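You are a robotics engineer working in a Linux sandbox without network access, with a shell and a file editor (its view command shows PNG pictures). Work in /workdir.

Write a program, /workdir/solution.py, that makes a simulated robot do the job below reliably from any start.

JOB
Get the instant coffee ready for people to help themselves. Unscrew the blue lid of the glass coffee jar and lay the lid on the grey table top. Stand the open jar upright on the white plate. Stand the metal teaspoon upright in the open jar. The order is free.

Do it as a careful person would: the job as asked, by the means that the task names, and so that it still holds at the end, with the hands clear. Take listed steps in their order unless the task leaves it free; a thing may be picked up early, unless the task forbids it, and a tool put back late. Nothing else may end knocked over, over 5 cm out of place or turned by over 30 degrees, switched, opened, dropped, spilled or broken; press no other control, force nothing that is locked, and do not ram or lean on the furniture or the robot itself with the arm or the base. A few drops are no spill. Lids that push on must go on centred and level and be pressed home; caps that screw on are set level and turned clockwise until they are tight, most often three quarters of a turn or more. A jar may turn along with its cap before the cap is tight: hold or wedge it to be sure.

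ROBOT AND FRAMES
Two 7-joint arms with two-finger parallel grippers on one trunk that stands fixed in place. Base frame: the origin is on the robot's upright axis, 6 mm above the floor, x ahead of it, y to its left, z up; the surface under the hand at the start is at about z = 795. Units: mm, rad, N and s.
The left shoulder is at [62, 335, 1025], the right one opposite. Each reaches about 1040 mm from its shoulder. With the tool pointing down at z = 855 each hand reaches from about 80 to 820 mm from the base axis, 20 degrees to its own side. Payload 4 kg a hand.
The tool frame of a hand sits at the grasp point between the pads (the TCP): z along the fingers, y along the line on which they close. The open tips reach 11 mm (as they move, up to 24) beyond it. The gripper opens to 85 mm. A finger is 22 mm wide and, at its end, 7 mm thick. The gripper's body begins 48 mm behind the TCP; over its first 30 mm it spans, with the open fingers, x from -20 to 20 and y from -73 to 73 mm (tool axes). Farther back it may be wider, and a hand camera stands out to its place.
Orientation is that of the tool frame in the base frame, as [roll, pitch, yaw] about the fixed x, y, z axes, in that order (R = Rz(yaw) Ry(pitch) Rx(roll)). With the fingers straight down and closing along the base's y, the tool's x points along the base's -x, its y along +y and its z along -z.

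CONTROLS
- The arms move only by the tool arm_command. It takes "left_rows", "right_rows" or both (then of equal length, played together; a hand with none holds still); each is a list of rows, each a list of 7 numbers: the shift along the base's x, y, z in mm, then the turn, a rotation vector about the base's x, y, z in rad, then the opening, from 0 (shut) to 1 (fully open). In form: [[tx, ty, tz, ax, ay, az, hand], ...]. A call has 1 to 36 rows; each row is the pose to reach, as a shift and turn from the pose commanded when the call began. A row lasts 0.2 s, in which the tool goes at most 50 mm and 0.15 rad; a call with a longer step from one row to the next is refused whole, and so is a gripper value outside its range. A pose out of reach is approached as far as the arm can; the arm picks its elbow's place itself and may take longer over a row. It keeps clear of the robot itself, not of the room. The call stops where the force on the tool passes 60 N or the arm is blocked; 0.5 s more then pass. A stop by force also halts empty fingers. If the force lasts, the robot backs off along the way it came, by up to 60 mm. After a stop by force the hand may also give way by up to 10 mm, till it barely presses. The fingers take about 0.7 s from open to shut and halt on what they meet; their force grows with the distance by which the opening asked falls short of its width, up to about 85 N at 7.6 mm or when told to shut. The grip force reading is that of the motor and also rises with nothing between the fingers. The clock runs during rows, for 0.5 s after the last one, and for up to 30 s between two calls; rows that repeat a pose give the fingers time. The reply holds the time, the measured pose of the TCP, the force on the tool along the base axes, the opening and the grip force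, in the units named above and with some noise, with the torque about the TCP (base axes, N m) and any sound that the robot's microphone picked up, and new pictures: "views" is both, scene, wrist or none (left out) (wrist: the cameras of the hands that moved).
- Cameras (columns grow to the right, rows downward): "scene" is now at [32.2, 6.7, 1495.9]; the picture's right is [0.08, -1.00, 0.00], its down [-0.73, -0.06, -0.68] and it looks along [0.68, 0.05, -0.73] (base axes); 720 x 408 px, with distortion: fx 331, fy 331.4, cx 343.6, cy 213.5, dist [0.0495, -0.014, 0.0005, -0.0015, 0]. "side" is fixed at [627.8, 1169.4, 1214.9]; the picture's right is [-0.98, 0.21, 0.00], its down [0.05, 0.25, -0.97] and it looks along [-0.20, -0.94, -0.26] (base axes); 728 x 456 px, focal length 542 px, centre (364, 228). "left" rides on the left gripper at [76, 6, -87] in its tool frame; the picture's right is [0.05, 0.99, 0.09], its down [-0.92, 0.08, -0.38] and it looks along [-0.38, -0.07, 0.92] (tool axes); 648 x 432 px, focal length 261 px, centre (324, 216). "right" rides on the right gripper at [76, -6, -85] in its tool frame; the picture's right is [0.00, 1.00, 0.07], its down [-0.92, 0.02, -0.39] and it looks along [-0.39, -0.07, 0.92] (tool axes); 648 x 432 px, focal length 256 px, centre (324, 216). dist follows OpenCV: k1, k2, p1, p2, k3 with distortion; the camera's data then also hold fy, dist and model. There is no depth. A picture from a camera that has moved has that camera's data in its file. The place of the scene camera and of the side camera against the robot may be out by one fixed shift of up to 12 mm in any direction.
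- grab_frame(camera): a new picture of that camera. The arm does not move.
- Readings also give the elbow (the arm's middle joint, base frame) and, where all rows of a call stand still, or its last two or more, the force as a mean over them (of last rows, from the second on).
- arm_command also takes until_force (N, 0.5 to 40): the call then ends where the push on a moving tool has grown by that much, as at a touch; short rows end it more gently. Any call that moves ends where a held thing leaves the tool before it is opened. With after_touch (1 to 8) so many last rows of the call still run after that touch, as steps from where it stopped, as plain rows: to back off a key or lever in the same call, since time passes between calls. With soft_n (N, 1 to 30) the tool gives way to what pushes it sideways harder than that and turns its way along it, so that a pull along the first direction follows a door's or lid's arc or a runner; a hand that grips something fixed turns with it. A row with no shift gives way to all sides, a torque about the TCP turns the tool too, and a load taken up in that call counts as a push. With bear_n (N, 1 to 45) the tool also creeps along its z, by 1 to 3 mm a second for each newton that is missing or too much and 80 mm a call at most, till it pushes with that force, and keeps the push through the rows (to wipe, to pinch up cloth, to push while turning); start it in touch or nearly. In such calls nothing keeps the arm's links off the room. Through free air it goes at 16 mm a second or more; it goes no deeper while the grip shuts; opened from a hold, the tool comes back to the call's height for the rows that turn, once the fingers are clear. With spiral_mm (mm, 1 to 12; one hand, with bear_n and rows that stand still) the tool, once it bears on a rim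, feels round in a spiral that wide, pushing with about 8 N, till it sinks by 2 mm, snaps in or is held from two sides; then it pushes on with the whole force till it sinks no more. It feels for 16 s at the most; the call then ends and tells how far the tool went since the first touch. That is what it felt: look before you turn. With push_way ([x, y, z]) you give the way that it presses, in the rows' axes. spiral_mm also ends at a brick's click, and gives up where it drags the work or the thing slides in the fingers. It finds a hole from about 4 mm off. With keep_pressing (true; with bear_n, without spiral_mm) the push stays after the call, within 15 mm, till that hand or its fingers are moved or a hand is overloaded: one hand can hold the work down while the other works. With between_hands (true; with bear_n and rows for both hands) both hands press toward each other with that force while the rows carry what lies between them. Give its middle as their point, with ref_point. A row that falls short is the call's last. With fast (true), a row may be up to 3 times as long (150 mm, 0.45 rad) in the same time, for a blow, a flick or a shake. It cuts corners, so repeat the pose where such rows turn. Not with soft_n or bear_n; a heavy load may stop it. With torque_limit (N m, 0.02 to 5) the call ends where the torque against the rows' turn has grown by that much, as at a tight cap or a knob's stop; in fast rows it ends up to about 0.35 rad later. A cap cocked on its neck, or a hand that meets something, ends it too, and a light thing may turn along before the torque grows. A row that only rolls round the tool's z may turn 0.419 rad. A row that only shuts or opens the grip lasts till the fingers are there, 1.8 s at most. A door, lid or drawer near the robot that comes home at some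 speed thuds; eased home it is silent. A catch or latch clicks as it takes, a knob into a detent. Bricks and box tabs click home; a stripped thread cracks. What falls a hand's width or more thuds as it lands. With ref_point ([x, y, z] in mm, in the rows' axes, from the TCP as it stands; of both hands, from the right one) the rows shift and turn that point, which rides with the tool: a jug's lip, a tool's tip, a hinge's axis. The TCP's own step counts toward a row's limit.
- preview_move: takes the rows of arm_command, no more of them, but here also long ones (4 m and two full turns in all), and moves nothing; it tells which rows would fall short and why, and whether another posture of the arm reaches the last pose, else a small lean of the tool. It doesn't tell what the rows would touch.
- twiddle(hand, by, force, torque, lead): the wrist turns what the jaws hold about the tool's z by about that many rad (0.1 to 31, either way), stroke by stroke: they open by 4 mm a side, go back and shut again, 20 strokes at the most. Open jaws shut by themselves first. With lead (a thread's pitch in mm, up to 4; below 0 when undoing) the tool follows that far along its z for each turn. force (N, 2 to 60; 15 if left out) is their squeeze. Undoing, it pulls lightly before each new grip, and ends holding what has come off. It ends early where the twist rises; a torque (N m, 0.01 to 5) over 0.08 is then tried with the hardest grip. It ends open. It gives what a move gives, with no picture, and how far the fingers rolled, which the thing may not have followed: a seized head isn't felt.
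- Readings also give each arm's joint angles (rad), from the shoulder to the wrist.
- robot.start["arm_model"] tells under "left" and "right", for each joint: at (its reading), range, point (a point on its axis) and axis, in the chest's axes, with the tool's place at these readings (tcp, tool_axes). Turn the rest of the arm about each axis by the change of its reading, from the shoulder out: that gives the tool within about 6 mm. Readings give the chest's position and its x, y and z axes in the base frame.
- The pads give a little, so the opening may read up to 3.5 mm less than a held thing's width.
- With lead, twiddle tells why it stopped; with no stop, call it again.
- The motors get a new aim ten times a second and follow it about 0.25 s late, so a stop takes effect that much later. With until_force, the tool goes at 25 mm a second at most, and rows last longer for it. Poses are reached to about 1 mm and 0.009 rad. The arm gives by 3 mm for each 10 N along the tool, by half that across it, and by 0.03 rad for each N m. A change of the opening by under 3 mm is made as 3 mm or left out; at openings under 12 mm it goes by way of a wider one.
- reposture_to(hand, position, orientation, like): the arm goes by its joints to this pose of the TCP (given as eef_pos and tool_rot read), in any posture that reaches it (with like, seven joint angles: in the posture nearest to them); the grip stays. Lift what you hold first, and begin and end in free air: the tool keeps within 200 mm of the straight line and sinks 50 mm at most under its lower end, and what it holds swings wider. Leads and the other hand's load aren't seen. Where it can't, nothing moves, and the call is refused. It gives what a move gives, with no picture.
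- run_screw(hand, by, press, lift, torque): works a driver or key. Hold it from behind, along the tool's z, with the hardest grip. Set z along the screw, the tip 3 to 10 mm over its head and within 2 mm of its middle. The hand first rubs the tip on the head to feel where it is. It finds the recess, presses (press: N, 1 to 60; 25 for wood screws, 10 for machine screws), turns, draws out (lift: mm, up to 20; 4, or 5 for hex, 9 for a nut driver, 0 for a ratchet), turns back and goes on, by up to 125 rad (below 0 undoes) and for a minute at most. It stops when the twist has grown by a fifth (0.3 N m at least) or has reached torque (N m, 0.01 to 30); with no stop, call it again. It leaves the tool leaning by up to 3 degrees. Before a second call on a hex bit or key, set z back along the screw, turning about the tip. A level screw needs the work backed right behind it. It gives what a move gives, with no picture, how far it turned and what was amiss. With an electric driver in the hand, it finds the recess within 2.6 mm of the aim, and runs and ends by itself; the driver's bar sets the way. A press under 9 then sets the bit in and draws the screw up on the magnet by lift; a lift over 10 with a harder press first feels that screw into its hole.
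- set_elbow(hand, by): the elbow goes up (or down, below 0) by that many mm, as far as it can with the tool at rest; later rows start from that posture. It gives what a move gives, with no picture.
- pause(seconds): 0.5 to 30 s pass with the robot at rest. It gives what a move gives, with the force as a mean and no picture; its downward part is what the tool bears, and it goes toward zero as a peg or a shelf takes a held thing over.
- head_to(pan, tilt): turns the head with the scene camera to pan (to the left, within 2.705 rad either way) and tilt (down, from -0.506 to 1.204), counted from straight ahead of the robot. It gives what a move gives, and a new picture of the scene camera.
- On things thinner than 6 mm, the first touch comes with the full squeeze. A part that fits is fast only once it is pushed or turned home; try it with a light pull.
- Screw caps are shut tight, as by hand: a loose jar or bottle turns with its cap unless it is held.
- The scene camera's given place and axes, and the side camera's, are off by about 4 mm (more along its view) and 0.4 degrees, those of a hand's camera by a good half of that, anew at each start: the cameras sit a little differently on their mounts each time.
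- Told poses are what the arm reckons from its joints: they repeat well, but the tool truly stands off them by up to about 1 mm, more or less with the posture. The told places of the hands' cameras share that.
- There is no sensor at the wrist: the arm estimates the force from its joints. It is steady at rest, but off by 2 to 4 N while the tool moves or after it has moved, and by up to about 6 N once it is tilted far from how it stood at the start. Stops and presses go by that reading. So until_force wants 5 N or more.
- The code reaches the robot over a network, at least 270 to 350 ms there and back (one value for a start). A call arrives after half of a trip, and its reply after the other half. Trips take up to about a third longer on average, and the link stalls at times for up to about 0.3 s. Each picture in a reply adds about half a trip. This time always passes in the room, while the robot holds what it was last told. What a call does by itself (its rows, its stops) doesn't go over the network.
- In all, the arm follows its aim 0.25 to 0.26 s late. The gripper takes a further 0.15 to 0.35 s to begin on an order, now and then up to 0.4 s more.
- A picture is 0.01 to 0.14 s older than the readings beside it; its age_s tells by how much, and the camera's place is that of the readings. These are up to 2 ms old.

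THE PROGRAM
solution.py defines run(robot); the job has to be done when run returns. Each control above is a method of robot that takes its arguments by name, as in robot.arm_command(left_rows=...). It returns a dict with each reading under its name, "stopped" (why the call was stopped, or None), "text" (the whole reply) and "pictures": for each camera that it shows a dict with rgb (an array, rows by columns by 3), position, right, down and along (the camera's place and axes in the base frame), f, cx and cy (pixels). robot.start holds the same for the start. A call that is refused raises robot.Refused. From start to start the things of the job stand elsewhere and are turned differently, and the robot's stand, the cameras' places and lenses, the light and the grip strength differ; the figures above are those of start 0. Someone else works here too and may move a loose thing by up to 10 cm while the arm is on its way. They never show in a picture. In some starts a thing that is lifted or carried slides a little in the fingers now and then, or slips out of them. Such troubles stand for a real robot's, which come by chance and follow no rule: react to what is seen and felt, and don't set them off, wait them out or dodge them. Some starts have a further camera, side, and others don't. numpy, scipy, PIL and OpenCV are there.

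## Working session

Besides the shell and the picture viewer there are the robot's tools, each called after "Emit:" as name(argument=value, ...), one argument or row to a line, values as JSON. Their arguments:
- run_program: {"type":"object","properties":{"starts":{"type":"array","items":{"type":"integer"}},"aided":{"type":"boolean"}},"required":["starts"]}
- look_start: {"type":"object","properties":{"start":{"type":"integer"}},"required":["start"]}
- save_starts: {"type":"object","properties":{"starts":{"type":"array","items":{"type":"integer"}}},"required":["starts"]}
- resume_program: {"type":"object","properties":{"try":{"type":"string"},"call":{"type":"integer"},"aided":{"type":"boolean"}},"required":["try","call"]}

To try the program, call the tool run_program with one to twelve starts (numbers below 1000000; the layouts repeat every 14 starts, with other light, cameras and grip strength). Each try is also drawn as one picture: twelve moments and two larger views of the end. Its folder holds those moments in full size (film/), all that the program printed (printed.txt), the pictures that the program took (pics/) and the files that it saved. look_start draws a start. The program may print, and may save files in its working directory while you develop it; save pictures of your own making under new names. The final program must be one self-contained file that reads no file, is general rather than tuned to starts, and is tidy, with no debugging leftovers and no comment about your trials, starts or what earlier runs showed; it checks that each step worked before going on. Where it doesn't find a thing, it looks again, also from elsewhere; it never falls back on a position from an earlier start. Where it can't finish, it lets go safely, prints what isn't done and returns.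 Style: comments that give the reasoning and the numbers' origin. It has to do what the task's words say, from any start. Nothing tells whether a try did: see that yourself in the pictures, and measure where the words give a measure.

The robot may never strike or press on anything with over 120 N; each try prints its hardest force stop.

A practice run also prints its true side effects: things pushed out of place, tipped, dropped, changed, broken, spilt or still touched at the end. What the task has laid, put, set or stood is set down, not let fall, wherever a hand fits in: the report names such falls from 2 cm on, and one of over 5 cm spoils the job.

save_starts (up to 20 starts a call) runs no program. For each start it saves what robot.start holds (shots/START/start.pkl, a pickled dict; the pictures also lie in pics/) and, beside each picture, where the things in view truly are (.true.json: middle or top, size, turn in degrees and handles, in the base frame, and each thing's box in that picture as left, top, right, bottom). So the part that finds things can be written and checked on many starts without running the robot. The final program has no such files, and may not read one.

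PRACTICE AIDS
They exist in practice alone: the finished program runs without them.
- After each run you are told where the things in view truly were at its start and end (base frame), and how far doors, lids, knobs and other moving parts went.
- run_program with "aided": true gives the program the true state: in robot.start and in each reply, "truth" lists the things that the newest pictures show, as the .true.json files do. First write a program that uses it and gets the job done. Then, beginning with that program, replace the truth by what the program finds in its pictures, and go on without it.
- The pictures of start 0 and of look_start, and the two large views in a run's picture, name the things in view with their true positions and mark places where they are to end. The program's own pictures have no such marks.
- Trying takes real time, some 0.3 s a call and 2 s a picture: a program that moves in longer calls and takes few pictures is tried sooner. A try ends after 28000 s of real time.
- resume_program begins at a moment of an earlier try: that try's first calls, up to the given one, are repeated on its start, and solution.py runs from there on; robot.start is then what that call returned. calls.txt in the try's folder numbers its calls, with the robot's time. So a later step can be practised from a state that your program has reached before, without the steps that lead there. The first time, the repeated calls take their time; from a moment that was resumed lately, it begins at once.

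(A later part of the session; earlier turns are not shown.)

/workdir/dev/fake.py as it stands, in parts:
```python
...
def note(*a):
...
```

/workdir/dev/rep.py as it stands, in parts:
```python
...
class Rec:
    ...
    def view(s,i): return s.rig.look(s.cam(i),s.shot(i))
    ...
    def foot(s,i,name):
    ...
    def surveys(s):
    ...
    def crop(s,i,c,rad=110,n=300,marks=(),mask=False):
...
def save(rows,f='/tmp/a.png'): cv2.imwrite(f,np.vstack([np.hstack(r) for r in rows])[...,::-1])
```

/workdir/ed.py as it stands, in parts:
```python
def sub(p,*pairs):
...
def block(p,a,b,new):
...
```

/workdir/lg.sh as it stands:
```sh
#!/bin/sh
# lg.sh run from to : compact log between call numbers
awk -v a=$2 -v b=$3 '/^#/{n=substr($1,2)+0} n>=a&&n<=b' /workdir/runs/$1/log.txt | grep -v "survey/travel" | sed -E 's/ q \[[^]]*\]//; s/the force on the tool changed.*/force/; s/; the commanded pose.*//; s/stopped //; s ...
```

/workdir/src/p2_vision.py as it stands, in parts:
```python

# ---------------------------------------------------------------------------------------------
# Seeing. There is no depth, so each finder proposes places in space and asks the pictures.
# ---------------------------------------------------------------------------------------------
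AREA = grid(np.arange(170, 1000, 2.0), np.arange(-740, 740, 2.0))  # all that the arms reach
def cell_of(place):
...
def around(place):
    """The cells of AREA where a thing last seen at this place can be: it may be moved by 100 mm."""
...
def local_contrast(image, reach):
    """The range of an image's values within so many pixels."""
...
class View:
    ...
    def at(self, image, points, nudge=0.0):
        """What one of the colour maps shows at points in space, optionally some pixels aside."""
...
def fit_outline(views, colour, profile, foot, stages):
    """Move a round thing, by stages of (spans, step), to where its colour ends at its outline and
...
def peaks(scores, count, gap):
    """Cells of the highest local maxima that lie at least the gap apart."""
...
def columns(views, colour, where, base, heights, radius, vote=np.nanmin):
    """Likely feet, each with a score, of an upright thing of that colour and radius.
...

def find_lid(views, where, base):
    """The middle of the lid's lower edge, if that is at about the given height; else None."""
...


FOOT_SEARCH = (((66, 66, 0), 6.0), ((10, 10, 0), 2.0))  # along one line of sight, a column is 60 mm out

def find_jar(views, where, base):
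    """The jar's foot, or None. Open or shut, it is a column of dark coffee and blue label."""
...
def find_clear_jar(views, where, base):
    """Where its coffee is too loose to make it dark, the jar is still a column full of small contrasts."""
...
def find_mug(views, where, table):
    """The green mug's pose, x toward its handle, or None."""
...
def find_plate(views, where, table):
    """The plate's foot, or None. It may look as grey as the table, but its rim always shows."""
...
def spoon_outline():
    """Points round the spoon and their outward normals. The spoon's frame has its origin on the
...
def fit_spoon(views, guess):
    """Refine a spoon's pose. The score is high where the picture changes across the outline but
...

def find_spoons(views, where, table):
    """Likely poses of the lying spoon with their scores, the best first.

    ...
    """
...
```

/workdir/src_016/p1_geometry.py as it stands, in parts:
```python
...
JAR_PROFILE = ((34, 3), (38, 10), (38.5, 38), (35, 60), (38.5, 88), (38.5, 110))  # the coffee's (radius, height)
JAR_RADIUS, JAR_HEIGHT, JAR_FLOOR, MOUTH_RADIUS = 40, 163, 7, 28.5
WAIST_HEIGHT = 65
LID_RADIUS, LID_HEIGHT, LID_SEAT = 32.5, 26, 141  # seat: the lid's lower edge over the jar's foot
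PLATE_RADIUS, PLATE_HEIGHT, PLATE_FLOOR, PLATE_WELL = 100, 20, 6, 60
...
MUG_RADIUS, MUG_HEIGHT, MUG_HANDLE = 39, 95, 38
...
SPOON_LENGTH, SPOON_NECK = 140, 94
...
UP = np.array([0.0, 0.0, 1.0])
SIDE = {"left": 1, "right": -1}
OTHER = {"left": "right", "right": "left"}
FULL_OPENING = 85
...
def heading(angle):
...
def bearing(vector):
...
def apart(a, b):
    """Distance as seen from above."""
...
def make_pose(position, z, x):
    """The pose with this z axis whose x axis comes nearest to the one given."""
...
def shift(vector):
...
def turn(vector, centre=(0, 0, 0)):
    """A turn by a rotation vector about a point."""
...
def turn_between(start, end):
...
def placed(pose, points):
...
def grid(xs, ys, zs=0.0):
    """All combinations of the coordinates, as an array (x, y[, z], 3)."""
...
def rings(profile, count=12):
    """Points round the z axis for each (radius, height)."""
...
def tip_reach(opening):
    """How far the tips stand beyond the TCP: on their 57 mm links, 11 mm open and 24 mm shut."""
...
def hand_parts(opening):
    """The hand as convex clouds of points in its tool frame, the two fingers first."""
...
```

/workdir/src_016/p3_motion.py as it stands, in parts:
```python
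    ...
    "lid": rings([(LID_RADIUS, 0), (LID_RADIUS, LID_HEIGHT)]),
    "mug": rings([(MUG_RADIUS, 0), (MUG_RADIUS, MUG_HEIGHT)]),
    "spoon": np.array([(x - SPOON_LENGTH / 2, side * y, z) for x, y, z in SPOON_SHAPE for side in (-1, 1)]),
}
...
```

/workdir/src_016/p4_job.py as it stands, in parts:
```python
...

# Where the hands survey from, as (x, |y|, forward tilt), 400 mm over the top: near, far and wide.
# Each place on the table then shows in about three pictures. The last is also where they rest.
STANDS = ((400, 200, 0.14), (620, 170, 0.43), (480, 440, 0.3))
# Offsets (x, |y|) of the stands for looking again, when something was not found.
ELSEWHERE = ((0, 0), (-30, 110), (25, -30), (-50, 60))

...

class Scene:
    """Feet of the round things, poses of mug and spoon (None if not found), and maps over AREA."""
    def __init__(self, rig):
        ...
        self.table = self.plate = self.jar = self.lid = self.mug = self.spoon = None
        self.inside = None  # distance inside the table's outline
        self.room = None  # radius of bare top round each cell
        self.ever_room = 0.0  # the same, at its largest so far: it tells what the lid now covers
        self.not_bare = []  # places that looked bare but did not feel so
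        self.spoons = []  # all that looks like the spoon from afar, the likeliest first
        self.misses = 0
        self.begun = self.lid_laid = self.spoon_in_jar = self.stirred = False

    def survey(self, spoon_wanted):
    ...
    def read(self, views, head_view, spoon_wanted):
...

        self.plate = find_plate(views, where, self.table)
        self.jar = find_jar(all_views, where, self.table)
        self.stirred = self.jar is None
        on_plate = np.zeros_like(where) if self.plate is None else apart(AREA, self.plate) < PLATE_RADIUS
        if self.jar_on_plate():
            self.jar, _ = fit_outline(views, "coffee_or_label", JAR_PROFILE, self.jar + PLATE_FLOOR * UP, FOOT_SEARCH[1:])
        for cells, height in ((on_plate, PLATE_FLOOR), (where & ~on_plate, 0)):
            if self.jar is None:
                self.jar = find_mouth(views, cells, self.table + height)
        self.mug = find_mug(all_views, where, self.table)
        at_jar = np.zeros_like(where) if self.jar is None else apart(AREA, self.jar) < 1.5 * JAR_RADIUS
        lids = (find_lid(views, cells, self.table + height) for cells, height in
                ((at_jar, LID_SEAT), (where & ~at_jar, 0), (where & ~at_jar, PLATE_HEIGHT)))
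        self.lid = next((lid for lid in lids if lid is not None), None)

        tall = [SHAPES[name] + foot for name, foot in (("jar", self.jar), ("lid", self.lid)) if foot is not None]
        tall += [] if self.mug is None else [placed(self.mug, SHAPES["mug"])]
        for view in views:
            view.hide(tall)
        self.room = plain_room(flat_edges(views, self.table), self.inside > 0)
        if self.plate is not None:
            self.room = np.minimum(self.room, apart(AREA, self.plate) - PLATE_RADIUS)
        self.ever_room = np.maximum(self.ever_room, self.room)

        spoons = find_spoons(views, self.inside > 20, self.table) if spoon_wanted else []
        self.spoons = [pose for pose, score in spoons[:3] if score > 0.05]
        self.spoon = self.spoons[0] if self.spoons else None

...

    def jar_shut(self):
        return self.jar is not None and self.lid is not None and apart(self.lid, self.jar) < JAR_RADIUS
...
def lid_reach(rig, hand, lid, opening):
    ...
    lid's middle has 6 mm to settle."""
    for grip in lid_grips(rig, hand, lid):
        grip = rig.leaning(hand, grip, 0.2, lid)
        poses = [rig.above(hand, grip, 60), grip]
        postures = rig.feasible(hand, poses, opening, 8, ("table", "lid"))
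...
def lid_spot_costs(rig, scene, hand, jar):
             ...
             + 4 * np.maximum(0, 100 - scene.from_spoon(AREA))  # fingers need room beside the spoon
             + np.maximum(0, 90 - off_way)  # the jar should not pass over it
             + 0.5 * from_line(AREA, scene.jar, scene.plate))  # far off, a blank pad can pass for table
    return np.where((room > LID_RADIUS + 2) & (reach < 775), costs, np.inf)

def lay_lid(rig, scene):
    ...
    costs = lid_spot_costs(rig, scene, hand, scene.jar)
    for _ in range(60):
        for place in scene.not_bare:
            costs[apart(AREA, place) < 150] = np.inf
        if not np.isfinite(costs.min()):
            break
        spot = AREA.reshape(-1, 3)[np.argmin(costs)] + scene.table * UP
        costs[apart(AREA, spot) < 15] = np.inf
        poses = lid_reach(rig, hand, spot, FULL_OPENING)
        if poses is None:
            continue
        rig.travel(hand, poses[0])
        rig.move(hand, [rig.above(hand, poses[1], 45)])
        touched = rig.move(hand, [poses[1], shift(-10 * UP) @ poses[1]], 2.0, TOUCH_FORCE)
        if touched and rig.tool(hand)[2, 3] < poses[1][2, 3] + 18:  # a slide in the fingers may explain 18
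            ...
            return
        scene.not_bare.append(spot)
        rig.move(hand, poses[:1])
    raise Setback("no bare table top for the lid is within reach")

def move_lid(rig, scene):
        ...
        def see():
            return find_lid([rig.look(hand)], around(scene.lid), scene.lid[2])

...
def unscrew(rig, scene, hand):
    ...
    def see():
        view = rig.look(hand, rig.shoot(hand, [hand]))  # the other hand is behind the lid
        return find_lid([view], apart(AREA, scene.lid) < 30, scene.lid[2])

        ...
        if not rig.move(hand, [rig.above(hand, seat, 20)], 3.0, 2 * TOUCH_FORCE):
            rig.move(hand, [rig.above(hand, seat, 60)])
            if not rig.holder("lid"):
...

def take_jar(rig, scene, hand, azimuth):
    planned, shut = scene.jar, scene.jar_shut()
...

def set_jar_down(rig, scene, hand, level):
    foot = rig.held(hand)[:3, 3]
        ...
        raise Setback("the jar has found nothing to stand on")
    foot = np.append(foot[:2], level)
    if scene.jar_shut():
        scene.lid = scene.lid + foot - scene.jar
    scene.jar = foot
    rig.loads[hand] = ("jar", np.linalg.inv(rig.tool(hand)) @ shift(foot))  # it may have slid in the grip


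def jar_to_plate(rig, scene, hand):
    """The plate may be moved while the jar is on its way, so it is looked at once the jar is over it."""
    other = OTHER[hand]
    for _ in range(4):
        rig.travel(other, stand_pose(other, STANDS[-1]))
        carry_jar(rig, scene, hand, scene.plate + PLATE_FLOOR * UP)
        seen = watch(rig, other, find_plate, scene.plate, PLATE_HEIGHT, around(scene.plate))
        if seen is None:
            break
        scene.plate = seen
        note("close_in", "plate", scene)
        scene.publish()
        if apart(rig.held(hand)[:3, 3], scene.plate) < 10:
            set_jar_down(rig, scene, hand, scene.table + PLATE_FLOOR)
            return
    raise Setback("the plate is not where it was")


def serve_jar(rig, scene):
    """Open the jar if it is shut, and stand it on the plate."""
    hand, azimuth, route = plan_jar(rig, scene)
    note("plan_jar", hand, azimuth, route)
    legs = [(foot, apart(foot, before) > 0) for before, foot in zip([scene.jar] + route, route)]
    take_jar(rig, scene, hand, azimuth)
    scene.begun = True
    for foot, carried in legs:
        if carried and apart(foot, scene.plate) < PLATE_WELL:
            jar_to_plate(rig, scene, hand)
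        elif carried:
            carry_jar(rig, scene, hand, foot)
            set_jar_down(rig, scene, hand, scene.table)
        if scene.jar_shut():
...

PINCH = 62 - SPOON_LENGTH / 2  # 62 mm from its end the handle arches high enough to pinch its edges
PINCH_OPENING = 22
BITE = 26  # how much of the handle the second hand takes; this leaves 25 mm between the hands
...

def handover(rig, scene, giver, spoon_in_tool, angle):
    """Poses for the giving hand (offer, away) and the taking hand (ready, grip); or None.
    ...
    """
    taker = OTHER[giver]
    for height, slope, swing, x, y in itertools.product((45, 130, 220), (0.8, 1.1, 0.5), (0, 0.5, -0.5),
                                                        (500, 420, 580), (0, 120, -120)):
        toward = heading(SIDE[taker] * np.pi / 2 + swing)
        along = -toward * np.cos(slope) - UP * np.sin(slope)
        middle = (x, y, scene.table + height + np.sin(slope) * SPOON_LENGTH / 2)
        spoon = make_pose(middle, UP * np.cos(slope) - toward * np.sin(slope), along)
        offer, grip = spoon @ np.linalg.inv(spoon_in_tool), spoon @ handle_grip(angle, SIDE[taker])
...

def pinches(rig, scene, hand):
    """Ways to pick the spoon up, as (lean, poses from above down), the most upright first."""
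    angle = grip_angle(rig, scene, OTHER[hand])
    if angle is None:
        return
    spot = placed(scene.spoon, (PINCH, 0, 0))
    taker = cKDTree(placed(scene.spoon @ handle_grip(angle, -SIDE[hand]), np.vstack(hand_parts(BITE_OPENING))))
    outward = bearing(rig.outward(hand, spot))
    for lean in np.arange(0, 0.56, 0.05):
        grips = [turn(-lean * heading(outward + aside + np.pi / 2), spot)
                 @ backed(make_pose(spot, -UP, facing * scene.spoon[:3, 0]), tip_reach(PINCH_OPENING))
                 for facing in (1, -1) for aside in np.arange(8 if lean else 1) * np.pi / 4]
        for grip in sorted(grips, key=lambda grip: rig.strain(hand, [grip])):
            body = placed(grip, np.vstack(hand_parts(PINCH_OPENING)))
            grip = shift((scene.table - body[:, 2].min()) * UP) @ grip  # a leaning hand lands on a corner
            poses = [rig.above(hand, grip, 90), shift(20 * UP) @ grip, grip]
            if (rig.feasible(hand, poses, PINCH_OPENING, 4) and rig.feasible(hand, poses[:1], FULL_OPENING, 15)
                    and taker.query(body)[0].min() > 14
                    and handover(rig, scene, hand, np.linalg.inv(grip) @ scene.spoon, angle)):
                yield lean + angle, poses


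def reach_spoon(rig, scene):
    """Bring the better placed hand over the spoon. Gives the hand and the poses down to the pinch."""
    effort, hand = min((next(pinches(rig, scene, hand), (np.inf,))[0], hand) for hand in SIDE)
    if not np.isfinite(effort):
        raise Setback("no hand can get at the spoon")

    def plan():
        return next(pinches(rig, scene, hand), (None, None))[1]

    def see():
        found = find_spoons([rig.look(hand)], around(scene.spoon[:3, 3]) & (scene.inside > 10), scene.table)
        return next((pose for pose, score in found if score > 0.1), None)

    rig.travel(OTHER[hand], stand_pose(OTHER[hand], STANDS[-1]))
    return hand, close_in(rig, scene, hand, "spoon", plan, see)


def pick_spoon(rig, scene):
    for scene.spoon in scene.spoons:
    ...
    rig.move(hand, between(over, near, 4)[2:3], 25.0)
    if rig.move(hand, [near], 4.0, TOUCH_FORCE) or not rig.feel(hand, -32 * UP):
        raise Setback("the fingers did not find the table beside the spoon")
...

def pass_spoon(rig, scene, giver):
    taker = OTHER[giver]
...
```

```bash
cd /workdir && cat > /tmp/t.py <<'E'
exec(open('/workdir/dev/rep.py').read())
rows=[]
for n in (21,24):
    R=Rec(f'016_start{n}'); S=R.surveys()[0]
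    c=R.foot(S[-1],'spoon')
    rows.append([R.crop(i,c,100,220) for i in S])
save(rows)
E
python /tmp/t.py; ./lg.sh 016_start21 16 50 170 | grep -v "^jar \[\|^mug \["
```

```text
#16 pic 'scene'}
table 1.25 [544.7 -28.1 0. ]
rim 20 [748. 176. 0.] 0.91
lid [638. -32. 937.] 0.93
spoons (([662.6 -303.3] 7.07 0.09) ([678.9 -508.6] -96.63 0.07) ([362. -339.5] -179.28 0.07))
SURVEY z 796 jar [639.5 -30.5 796. ] err [1.5 1.5 -4. ]; lid [638.5 -32. 939.8] err [0.5 0. -1.2]; plate [748. 176. 796.] err [2. -1. -4.]; spoon [662.6 -303.3 796. ] err
plan_jar left -1.26 ([639.5 -30.5 796. ] [748. 176. 802.])
#17 t60 take_jar/travel L [613.5 96. 961.1] F [1.4 0.9 1.3] w 85.20 0.10 
#18 t62 take_jar/travel L [598.8 94.2 883.9] F [-0.2 1.6 2.5] w 85.20 0.20 
#19 pic 'left'}
CLOSE jar [640. -34. 796.] err [2. -2. -4.]
#20 t66 take_jar/move L [618.6 30.1 873.1] F [0.3 3.9 0.7] w 85.20 0.10 
#21 pic 'left'}
CLOSE jar [639.5 -33.5 796. ] err [1.5 -1.5 -4. ]
#22 t71 take_jar/move L [638.5 -30.1 861.5] F [-0.5 2.7 1. ] w 85.20 0.10 
#23 t73 take_jar/take/grip L [638.5 -29.5 862.3] F [0.1 1.4 1.6] w 74.40 61.60 
#24 t76 unscrew/close_in/travel R [638.9 -32.2 1034.2] F [-0.2 -1.5 0.1] w 85.20 0.10 
#25 pic 'right'}
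lid [634. -36. 939.8] 0.92
CLOSE lid [639. -32.2 939.8] err [0. -0.2 -1.2]
#26 t78 unscrew/move R [639.3 -32.8 993.8] F [0.6 -0.7 -0.6] w 85.20 0 
#27 t80 unscrew/move R [638.8 -32.2 964.7] F [1.3 -0.9 1.3] w 85.20 0 
#28 t108 unscrew R [639.5 -32.1 973.2] F [1.1 -0.2 -1.8] w 65.70 62 STOP it has come off its thread and is still held
 TRUTH lid (639 -32 962) -49 0
#29 t109 unscrew/take/grip R [639.5 -32.1 973.2] F [1.1 -0.2 -1.8] w 65.70 61.40 
#30 t111 unscrew/move R [639.4 -31.7 993.2] F [1.5 -0.9 -1.4] w 65.70 61.80 
 TRUTH lid (639 -32 982) -49 0
#31 t112 unscrew/move R [639. -31.9 1033.6] F [-0.1 -0.5 -1.1] w 65.70 61.20 
 TRUTH lid (639 -32 1022) -49 2
#32 reposture_to REFUSED it found no way there; nothing moved
#33 t121 lay_lid/travel/move R [653.2 -145.3 1091.9] F [-0.1 -0.7 -1.3] w 65.30 59.60 
 TRUTH lid (656 -144 1082) 79 19
#34 t122 lay_lid/travel/move R [652.3 -161.5 1095.3] F [0.6 0.5 -1.1] w 65.30 59.50 
 TRUTH lid (656 -160 1085) 58 20
#35 t125 lay_lid/travel R [639.8 -165.2 880.4] F [1.1 0.3 0.1] w 65.30 59.20 
 TRUTH lid (640 -165 870) 57 0
#36 t126 lay_lid/move R [639.8 -165.4 865.6] F [0. -0.6 0.5] w 65.30 59.40 
 TRUTH lid (640 -165 855) 56 0
#37 t132 lay_lid/move R [640.7 -166. 823.8] F [1.6 0.1 0.6] w 65.30 59 STOP in row 25 (right hand): force
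 TRUTH lid (640 -166 813) 57 0
#38 t133 lay_lid/release/grip R [640.7 -165.9 823.9] F [1.6 0.2 0.1] w 85.20 0.10 
#39 t135 lay_lid/move R [639.2 -166.4 880.5] F [1.2 0. -1.3] w 85.20 0.10 
#40 t140 jar_to_plate/travel R [480.1 -439.2 1195.7] F [0.2 -0.5 -0.5] w 85.20 0 
#41 t142 jar_to_plate/carry_jar/move L [637.7 -29.5 899.5] F [1.3 2.4 -6.1] w 74.40 61.50 
 TRUTH coffee jar (638 -32 919) -80 0
#42 t146 jar_to_plate/carry_jar/move L [745.9 179.5 906.5] F [1.6 -0.9 -4.3] w 74.40 61.70 
 TRUTH coffee jar (747 178 926) -54 0
#43 pic 'right'}
rim 20 [732. 154. 0.] 0.66
CLOSE plate [732. 154. 796.] err [-14. -23. -4.]
#44 t148 jar_to_plate/carry_jar/move L [746.1 179.3 900.5] F [0.6 1.1 -4.2] w 74.40 61.70 
 TRUTH coffee jar (747 177 920) -54 0
#45 t151 jar_to_plate/carry_jar/move L [729.2 156.9 905.5] F [3.2 2.7 -4.3] w 74.40 61.40 
 TRUTH coffee jar (730 155 925) -63 0
#46 pic 'right'}
rim 20 [732. 154. 0.] 0.65
CLOSE plate [732. 154. 796.] err [-14. -23. -4.]
#47 t157 set_jar_down/feel/move L [730.2 156.7 868.4] F [1. 0. -2.2] w 74.40 61.10 STOP in row 23 (left hand): force
 TRUTH coffee jar (731 155 888) -63 0
#48 t159 release/grip L [729. 156.7 868.5] F [0.3 0.1 -0.3] w 85.20 0.10 
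#49 t161 move L [678.6 229.1 885. ] F [1.5 1. -0.1] w 85.20 0 
#50 t172 clear_hands/travel L [480.2 438.5 1195.4] F [1.4 -0.1 -2. ] w 85.20 0.10 
```

View /tmp/a.png

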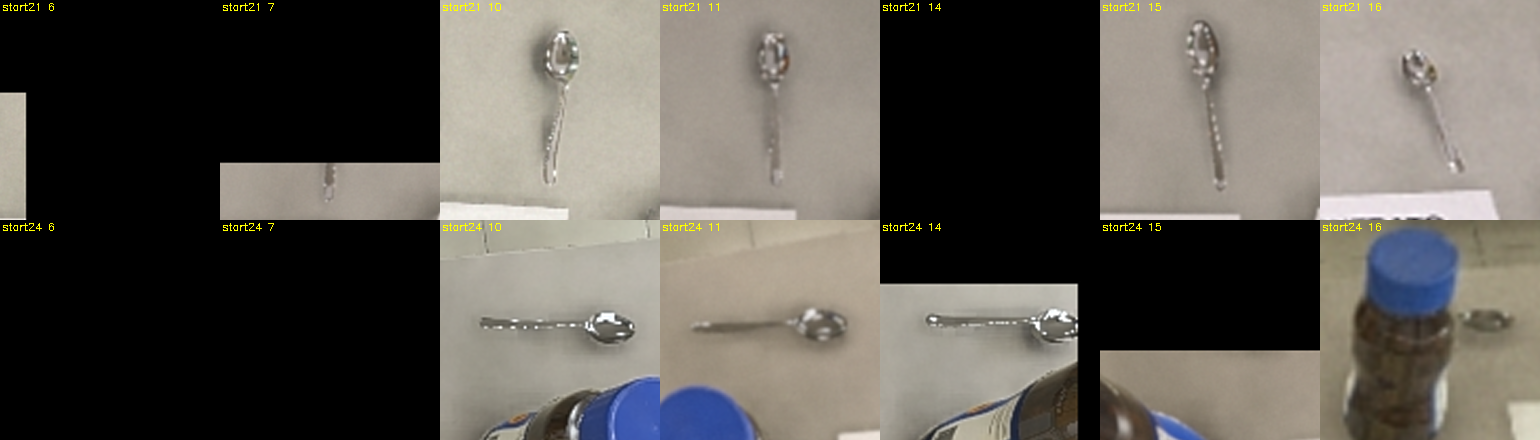

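```bash
cd /workdir && cat > /tmp/e.py <<'E'
from ed import *
P='src/p2_vision.py'
block(P,'def find_lid(','FOOT_SEARCH =','''def find_lid(views, where, bases):
    """The middle of the lid's lower edge, if that is at about one of the given heights; else None."""
    profile = ((LID_RADIUS, 0), (LID_RADIUS - 1, LID_HEIGHT - 2), (LID_RADIUS - 3, LID_HEIGHT))
    leeway = 12 if len(views) > 1 else 0  # one view alone cannot tell height from size
    # Lying, it is behind the jar in some views, so they need not all agree.
    found = [one for base in bases
             for one in columns(views, "blue", where, base, [LID_HEIGHT / 2], LID_RADIUS, np.nanmean)]
    foot, filled = max(found, key=lambda one: one[1], default=(None, 0))
    if filled < 0.4:
        return None
    foot, outline = fit_outline(views, "blue", profile, foot, [((12, 12, leeway), 3.0), ((2, 2, leeway / 6), 2.0)])
    note("lid", foot, outline, filled)
    return foot if outline > 0.55 else None


''')
block(P,'def find_spoons(',None,'''def find_spoons(views, where, ground):
    """Likely poses of the spoon with their scores, the best first. Ground is what it would lie on,
    as a point for each cell of AREA.

    It mirrors the room, so it has no colour of its own, only sharp contrasts inside its outline.
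    """
    contrasts = [local_contrast(view.at(view.grey, ground + 8 * UP), 1) for view in views]
    glitter = np.nan_to_num(np.clip(2.5 * np.nanmedian(contrasts, 0) - 0.2, 0, 1), nan=0.15).astype(np.float32)

    angles = np.radians(np.arange(0, 360, 6))
    matches = []
    for angle in angles:
        cells = np.round(placed(turn(angle * UP), spoon_outline()[0])[:, 1::-1] / 2 + 45).astype(np.int32)
        distance = ndimage.distance_transform_edt(cv2.fillPoly(np.ones((91, 91), np.uint8), [cells], 0))
        inside, outside = distance == 0, (distance > 2.5) & (distance < 8)
        matches.append(cv2.filter2D(glitter, -1, inside / inside.sum() - 1.3 * outside / outside.sum()))

    best, found = np.max(matches, 0), []
    for cell in peaks(best * where, 8, 20):
        angle = angles[np.argmax([match[cell] for match in matches])]
        guesses = [shift(ground[cell]) @ turn((angle + flip) * UP) for flip in (0, np.pi)]
        pose, outline = max((fit_spoon(views, guess) for guess in guesses), key=lambda fit: fit[1])
        found.append((pose, outline * best[cell]))
    found.sort(key=lambda fit: -fit[1])
    note("spoons", [(pose[:2, 3], np.degrees(bearing(pose[:, 0])), 10 * score) for pose, score in found[:3]])
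    return found
''')
sub('src/p1_geometry.py','JAR_RADIUS, JAR_HEIGHT, JAR_FLOOR, MOUTH_RADIUS = 40, 163, 7, 28.5','JAR_RADIUS, JAR_HEIGHT, JAR_FLOOR = 40, 163, 7')
sub('src/p3_motion.py','''    "mug": rings([(MUG_RADIUS, 0), (MUG_RADIUS, MUG_HEIGHT)]),
''','''    "mug": np.vstack([rings([(MUG_RADIUS, 0), (MUG_RADIUS, MUG_HEIGHT)]),
                      grid([MUG_RADIUS + MUG_HANDLE], [-10, 10], [15, MUG_HEIGHT]).reshape(-1, 3)]),
''')
P='src/p4_job.py'
block(P,'# Where the hands survey','# Offsets','''# Where the hands survey from, as (x, |y|, forward tilt), 400 mm over the top. Even with the narrowest
# lens, each place on the table then shows in two to six pictures. The last is also where they rest.
STANDS = ((330, 170, 0.35), (520, 150, 0.6), (700, 260, 0.65), (490, 450, 0.5))
''')
sub(P,'ELSEWHERE = ((0, 0), (-30, 110), (25, -30), (-50, 60))','ELSEWHERE = ((0, 0), (-30, 110), (35, 30), (-50, 60))',
'''class Scene:''','''def cheapest(costs):
    """Up to 60 points of AREA, 15 mm apart at least, by rising cost."""
    for _ in range(60):
        if np.isfinite(costs.min()):
            spot = AREA.reshape(-1, 3)[np.argmin(costs)]
            costs[apart(AREA, spot) < 15] = np.inf
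            yield spot


class Scene:''',
'''        self.inside = None  # distance inside the table's outline
''','''        self.inside = None  # distance inside the table's outline
        self.ground = None  # AREA at the height of the table or, where that stands, half that of the plate
''',
'''        self.misses = 0
        self.begun = self.lid_laid = self.spoon_in_jar = self.stirred = False
''','''        self.jar_unseen = None  # where a close look last failed to make out the jar
        self.misses = 0
        self.begun = self.lid_laid = self.spoon_in_jar = False
''')
block(P,'''        self.plate = find_plate(views, where, self.table)''','''        tall = [''','''        self.plate = find_plate(views, where, self.table)
        on_plate = np.zeros_like(where) if self.plate is None else apart(AREA, self.plate) < PLATE_RADIUS
        self.ground = AREA + (self.table + PLATE_HEIGHT / 2 * on_plate[..., None]) * UP
        self.mug = find_mug(all_views, where, self.table)
        self.lid = find_lid(views, where, self.table + np.array([0, PLATE_HEIGHT, LID_SEAT]))

        def foot_under(point):
            return np.append(point[:2], self.table + PLATE_FLOOR * on_plate[cell_of(point)])

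        if self.lid is not None and self.lid[2] > self.table + LID_SEAT / 2:
            jar = self.lid
        else:
            if self.lid is not None:  # from above, it is a dark disc like the jar
                where = where & (apart(AREA, self.lid) > 2 * LID_RADIUS)
            jar = find_jar(all_views, where, self.table)
            if jar is None:
                jar = find_clear_jar(all_views, where, self.table + PLATE_FLOOR)
            else:
                jar, _ = fit_outline(views, "coffee_or_label", JAR_PROFILE, foot_under(jar), FOOT_SEARCH[1:])
        self.jar = None if jar is None else foot_under(jar)

''')
sub(P,'''        spoons = find_spoons(views, self.inside > 20, self.table) if spoon_wanted else []
        self.spoons = [pose for pose, score in spoons[:3] if score > 0.05]
''','''        spoons = find_spoons(views, self.inside > 10, self.ground) if spoon_wanted else []
        self.spoons = [pose for pose, score in spoons[:3] if score > 0.02]
''',
'''    for grip in lid_grips(rig, hand, lid):
        grip = rig.leaning(hand, grip, 0.2, lid)
''','''    for grip in sorted(lid_grips(rig, hand, lid), key=lambda grip: np.linalg.norm(turn_between(rig.tool(hand), grip))):
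        grip = rig.leaning(hand, grip, 0.2, lid)
''',
'''             + np.maximum(0, 90 - off_way)  # the jar should not pass over it
''','''             + np.maximum(0, 90 - off_way)  # the jar should not pass over it
             + 0.3 * apart(AREA, jar) + np.maximum(0, 100 - scene.inside)  # a short way, and far from the floor
''',
'find_lid([rig.look(hand)], around(scene.lid), scene.lid[2])','find_lid([rig.look(hand)], around(scene.lid), [scene.lid[2]])',
'find_lid([view], apart(AREA, scene.lid) < 30, scene.lid[2])','find_lid([view], apart(AREA, scene.lid) < 30, [scene.lid[2]])',
'rig.move(hand, [rig.above(hand, seat, 60)])','rig.move(hand, [rig.above(hand, seat, 45)])')
block(P,'''    for _ in range(60):
        for place in scene.not_bare''','''        touched = rig.move(hand, [poses[1], shift(-10''','''    for place in scene.not_bare:
        costs[apart(AREA, place) < 150] = np.inf
    for spot in cheapest(costs):
        spot = spot + scene.table * UP
        poses = lid_reach(rig, hand, spot, FULL_OPENING)
        if poses is None:
            continue
        # Across at about the height that it has, and then straight down.
        height = np.clip(rig.held(hand)[2, 3] - scene.table + 10, 60, JAR_HEIGHT + 50)
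        rig.travel(hand, rig.above(hand, poses[1], height))
        rig.move(hand, [rig.above(hand, poses[1], level) for level in np.linspace(height, 45, 4)[1:]], 30.0)
''')
sub(P,'''        scene.not_bare.append(spot)
''','''        scene.not_bare.append(spot)
        costs[apart(AREA, spot) < 150] = np.inf
''')
block(P,'def take_jar(','def set_jar_down(','''def sight_jar(rig, scene, hand):
    """Correct the jar's place by a close look.

    Loose coffee does not show in one picture. So where such a look has failed and the next survey
    has found the jar in the same place again, the survey holds.
    """
    seen = find_jar([rig.look(hand)], around(scene.jar), scene.jar[2])
    if seen is not None and apart(seen, scene.jar) < 15:
        scene.put_jar(seen)
        note("close_in", "jar", scene)
    elif scene.jar_unseen is None or apart(scene.jar_unseen, scene.jar) > 10:
        scene.jar_unseen = scene.jar
        raise Setback("the jar is not where it was")


def take_jar(rig, scene, hand, azimuth):
    rig.travel(hand, jar_approach(scene.jar, azimuth)[0])
    for stage in (0, 1):
        sight_jar(rig, scene, hand)
        if rig.move(hand, jar_approach(scene.jar, azimuth)[stage:stage + 2], 10.0, TOUCH_FORCE):
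            raise Setback("the hand met something on its way round the jar")
    rig.take(hand, "jar", shift(scene.jar))
    scene.publish()


def watch(rig, hand, point, side, slopes, distances, see):
    """Look down at a point with a free hand, from about that side, and from up to three places."""
    poses = []
    for slope, distance, aside in itertools.product(slopes, distances, (0, -0.5, 0.5)):
        back = heading(side + SIDE[hand] * aside) * np.cos(slope) + UP * np.sin(slope)
        poses.append(make_pose(point + distance * back, -back, UP))
    clear = (pose for pose in poses if rig.feasible(hand, [pose], FULL_OPENING, 70, ())
             and rig.arm_gap(hand, [rig.arms[hand].solve(pose)]) > 80)
    for pose in itertools.islice(clear, 3):
        rig.travel(hand, pose)
        seen = see(rig.look(hand))
        if seen is not None:
            return seen
    return None


def carry_jar(rig, scene, hand, goal):
    """Carry the jar to over a foot, and tell whether that could be done in the present grip."""
    below = rig.held(hand)[:3, 3].copy()
    drop, below[2] = below[2] - scene.jar[2], scene.jar[2]
    leg = carry_path(rig, hand, rig.angles(hand), shift(-drop * UP) @ rig.tool(hand), below, goal)
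    if leg:
        rig.travel(OTHER[hand], stand_pose(OTHER[hand], STANDS[-1]))
        rig.move(hand, leg[0][:1], 12.0)
        rig.move(hand, leg[0][1:-1], 20.0)  # at 100 mm/s a jar that slips out stays on its foot
    return bool(leg)


''')
sub(P,'''    foot = np.append(foot[:2], level)
    if scene.jar_shut():
        scene.lid = scene.lid + foot - scene.jar
    scene.jar = foot
    rig.loads[hand] = ("jar", np.linalg.inv(rig.tool(hand)) @ shift(foot))  # it may have slid in the grip
''','''    scene.put_jar(np.append(foot[:2], level))
    rig.loads[hand] = ("jar", np.linalg.inv(rig.tool(hand)) @ shift(scene.jar))  # it may have slid in the grip
''','''    def jar_shut(self):''','''    def put_jar(self, foot):
        if self.jar_shut():
            self.lid = self.lid + foot - self.jar
        self.jar = foot
        self.publish()

    def jar_shut(self):''','''            carry_jar(rig, scene, hand, foot)
''','''            if not carry_jar(rig, scene, hand, foot):
                raise Setback("the jar cannot be carried on in this grip")
''')
block(P,'def jar_to_plate(','def serve_jar(','''def jar_to_plate(rig, scene, hand):
    """The plate may be moved while the jar is on its way, so it is looked at once the jar is over it."""
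    def see(view):
        return find_plate([view], around(scene.plate), scene.table)

    other = OTHER[hand]
    for _ in range(4):
        if not carry_jar(rig, scene, hand, scene.plate + PLATE_FLOOR * UP):
            break
        side = bearing(-rig.outward(other, scene.plate)) - SIDE[other] * 0.5
        seen = watch(rig, other, scene.plate, side, (1.2, 0.95, 0.75, 0.6), (350, 450), see)
        if seen is None:
            break
        scene.plate = seen
        note("close_in", "plate", scene)
        scene.publish()
        if apart(rig.held(hand)[:3, 3], scene.plate) < 10:
            set_jar_down(rig, scene, hand, scene.table + PLATE_FLOOR)
            return
    # Here the jar may hang over the plate's rim, so it goes back to near where it came from.
    for foot in sorted(free_feet(rig, scene), key=lambda foot: apart(foot, scene.jar))[:100:10]:
        if carry_jar(rig, scene, hand, foot):
            break
    raise Setback("the plate is not where the jar can be taken")


''')
sub(P,'''PINCH = 62 - SPOON_LENGTH / 2  # 62 mm from its end the handle arches high enough to pinch its edges
''','''PINCHES = (62, 76)  # that far from its end, the handle arches high enough to pinch its edges
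''','''    taker = OTHER[giver]
    for height, slope''','''    taker = OTHER[giver]
    if angle is None:
        return None
    taking_hand = placed(spoon_in_tool @ handle_grip(angle, SIDE[taker]), np.vstack(hand_parts(BITE_OPENING)))
    if cKDTree(taking_hand).query(np.vstack(hand_parts(PINCH_OPENING)))[0].min() < margin:
        return None
    for height, slope''','def handover(rig, scene, giver, spoon_in_tool, angle):','def handover(rig, scene, giver, spoon_in_tool, angle, margin):')
block(P,'def pinches(','def pick_spoon(','''def pinches(rig, scene, hand):
    """Ways to pick the spoon up, as (lean, poses from above down), the most upright first."""
    floor = scene.spoon[2, 3]
    under = ("table", "plate") if floor > scene.table + 1 else ("table",)
    for lean, distance in itertools.product(np.arange(0, 0.56, 0.05), PINCHES):
        spot = placed(scene.spoon, (distance - SPOON_LENGTH / 2, 0, 0))
        across = bearing(rig.outward(hand, spot)) + np.pi / 2
        grips = [turn(-lean * heading(across + aside), spot)
                 @ backed(make_pose(spot, -UP, facing * scene.spoon[:3, 0]), tip_reach(PINCH_OPENING))
                 for facing in (1, -1) for aside in np.arange(8 if lean else 1) * np.pi / 4]
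        for grip in sorted(grips, key=lambda grip: rig.strain(hand, [grip])):
            lowest = placed(grip, np.vstack(hand_parts(PINCH_OPENING)))[:, 2].min()
            grip = shift((floor - lowest) * UP) @ grip  # a leaning hand lands on a corner
            poses = [rig.above(hand, grip, 90), shift(20 * UP) @ grip, grip]
            if rig.feasible(hand, poses, PINCH_OPENING, 4, under) and rig.feasible(hand, poses[:1], FULL_OPENING, 15):
                yield lean, poses


def best_pinch(rig, scene, hand):
    """Effort and poses of the hand's best way to pick the spoon up: if it can be, one to pass it on from."""
    angle, fallback = grip_angle(rig, scene, OTHER[hand]), (np.inf, None)
    for lean, poses in pinches(rig, scene, hand):
        if handover(rig, scene, hand, np.linalg.inv(poses[-1]) @ scene.spoon, angle, 14):
            return lean + angle, poses
        fallback = min(fallback, (lean + np.pi, poses), key=lambda option: option[0])
    return fallback


def reach_spoon(rig, scene):
    """Bring the better placed hand over the spoon. Gives the hand and the poses down to the pinch."""
    effort, hand = min((best_pinch(rig, scene, hand)[0], hand) for hand in SIDE)
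    if not np.isfinite(effort):
        raise Setback("no hand can get at the spoon")

    def plan():
        return best_pinch(rig, scene, hand)[1]

    def see():  # from here the spoon scores 0.07 to 0.2, and print and edges up to 0.05
        spot = scene.spoon[:3, 3]
        found = find_spoons([rig.look(hand)], around(spot) & (scene.inside > 0), scene.ground)
        return next((pose for pose, score in found if score > (0.04 if apart(pose[:3, 3], spot) < 10 else 0.06)), None)

    rig.travel(OTHER[hand], stand_pose(OTHER[hand], STANDS[-1]))
    return hand, close_in(rig, scene, hand, "spoon", plan, see)


''')
sub(P,'not rig.feel(hand, -32 * UP)','not rig.feel(hand, -36 * UP)')
block(P,'def pass_spoon(','''# ---------------------------------------------------------------------------------------------
# The job''','''def fetch_spoon(rig, scene, hand):
    """Lay the spoon down where the hand that is farther from the jar can pinch it from straight above."""
    shoulder = max((arm.shoulder for arm in rig.arms.values()), key=lambda shoulder: apart(scene.jar, shoulder))
    place = scene.spoon[:3, 3]
    costs = apart(AREA, place) + 5 * np.maximum(0, apart(AREA, shoulder) - 680) + 5 * np.maximum(0, 30 - scene.room)
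    costs[(scene.inside < 90) | (apart(AREA, place) < 50)] = np.inf
    for _, foot, radius, _ in rig.obstacles[1:]:
        costs[apart(AREA, foot) < radius + SPOON_LENGTH / 2 + 10] = np.inf
    for spot, yaw in itertools.product(cheapest(costs), sorted(np.arange(-3, 3, 0.5), key=abs)):
        spoon = shift(spot + scene.table * UP) @ turn(yaw * UP) @ shift(-place) @ scene.spoon
        grip = spoon @ np.linalg.inv(rig.loads[hand][1])
        over, near = rig.above(hand, grip, 90), shift(20 * UP) @ grip
        if rig.feasible(hand, [over, near, grip], PINCH_OPENING, 15):
            rig.travel(hand, over)
            if not rig.move(hand, [near], 4.0, TOUCH_FORCE):
                rig.feel(hand, -36 * UP)
            rig.release(hand, PINCH_OPENING)
            rig.move(hand, [near, over], 20.0)
            return
    raise Setback("there is no room to lay the spoon down")


def pass_spoon(rig, giver, giving, taking):
    taker, (offer, away), (ready, grip) = OTHER[giver], giving, taking
    rig.travel(giver, offer)
    rig.grip(taker, BITE_OPENING)
    rig.travel(taker, ready)
    rig.move(taker, [backed(grip, BITE + 15)], 25.0)
    if rig.move(taker, [grip], 5.0, TOUCH_FORCE):
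        raise Setback("the fingers met the handle's end")
    rig.take(taker, "spoon", rig.held(giver))
    rig.release(giver, BITE_OPENING)
    rig.move(giver, [away], 20.0)
    rig.travel(giver, stand_pose(giver, STANDS[-1]))


def sight_spoon(rig, hand):
    """The spoon may have swung or slid between the pads, so the other hand looks at its face."""
    other, spoon = OTHER[hand], rig.held(hand)

    def see(view):
        swings = [turn(angle * UP, ((BITE - SPOON_LENGTH) / 2, 0, 0)) for angle in np.arange(-0.6, 0.61, 0.15)]
        fits = [fit_spoon([view], spoon @ swing) for swing in swings]
        note("held", [(np.linalg.solve(spoon, pose)[:2, 3], score) for pose, score in fits])
        pose, score = max(fits, key=lambda fit: fit[1])
        return pose if score > 0.1 else None

    face = spoon[:3, 2] * np.sign(spoon[:3, 2] @ -rig.outward(other, spoon[:3, 3]))
    seen = watch(rig, other, spoon[:3, 3], bearing(face), (0.6, 0.35), (200, 280, 360), see)
    if seen is not None:
        rig.loads[hand] = ("spoon", np.linalg.inv(rig.tool(hand)) @ seen)
        note("held at", seen[:3, 3], "was", spoon[:3, 3])


def stand_spoon(rig, scene, hand):
    def plan():
        poses = insertion(rig, hand, scene.jar, rig.loads[hand][1]) if rig.holder("spoon") else None
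        if poses is None:
            raise Setback("the spoon cannot be brought over the jar")
        return poses

    rig.travel(hand, plan()[0])
    sight_spoon(rig, hand)
    sight_jar(rig, scene, hand)
    poses = plan()
    rig.move(hand, poses[:1], 10.0)
    try:
        if rig.move(hand, poses[1:2], 4.0, TOUCH_FORCE):
            raise Setback("the spoon met the jar's rim")
        sight_jar(rig, scene, hand)  # with the bowl in its mouth, the jar can no longer be moved unnoticed
        scene.spoon_in_jar = bool(rig.holder("spoon"))  # and from here the spoon can slip only into it
        # A touch near the end is the jar's floor. Before that it is the coffee, which gets a second push.
        for _ in range(2):
            rest = [pose for pose in poses[2:] if pose[2, 3] < rig.tool(hand)[2, 3]]
            if not rig.move(hand, rest, 4.0, 5) or rig.tool(hand)[2, 3] < poses[-1][2, 3] + 25:
                break
        else:
            raise Setback("the spoon did not go down into the jar")
        rig.release(hand, 10)  # wider than 16 mm, the fingers would press on the neck
    finally:
        scene.spoon_in_jar &= not rig.holder("spoon")
        way_out = poses[2::-1] if rig.holder("spoon") else poses[2:0:-1]
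        rig.move(hand, [pose for pose in poses[:2:-1] + way_out if pose[2, 3] > rig.tool(hand)[2, 3]], 8.0)


def serve_spoon(rig, scene):
    if not rig.holder("spoon"):
        pick_spoon(rig, scene)
    hand = rig.holder("spoon")
    if hand and rig.loads[hand][1][2, 0] < 0.7:  # it lies across the fingers, not along them
        poses = handover(rig, scene, hand, rig.loads[hand][1], grip_angle(rig, scene, OTHER[hand]), 8)
        if poses is None or scene.spoon is None:
            fetch_spoon(rig, scene, hand)
            return
        pass_spoon(rig, hand, *poses)
    if not rig.holder("spoon"):
        raise Setback("the spoon has slipped out")
    stand_spoon(rig, scene, rig.holder("spoon"))


''')
E
PYTHONPATH=. python /tmp/e.py
```

```text
(no output)
```

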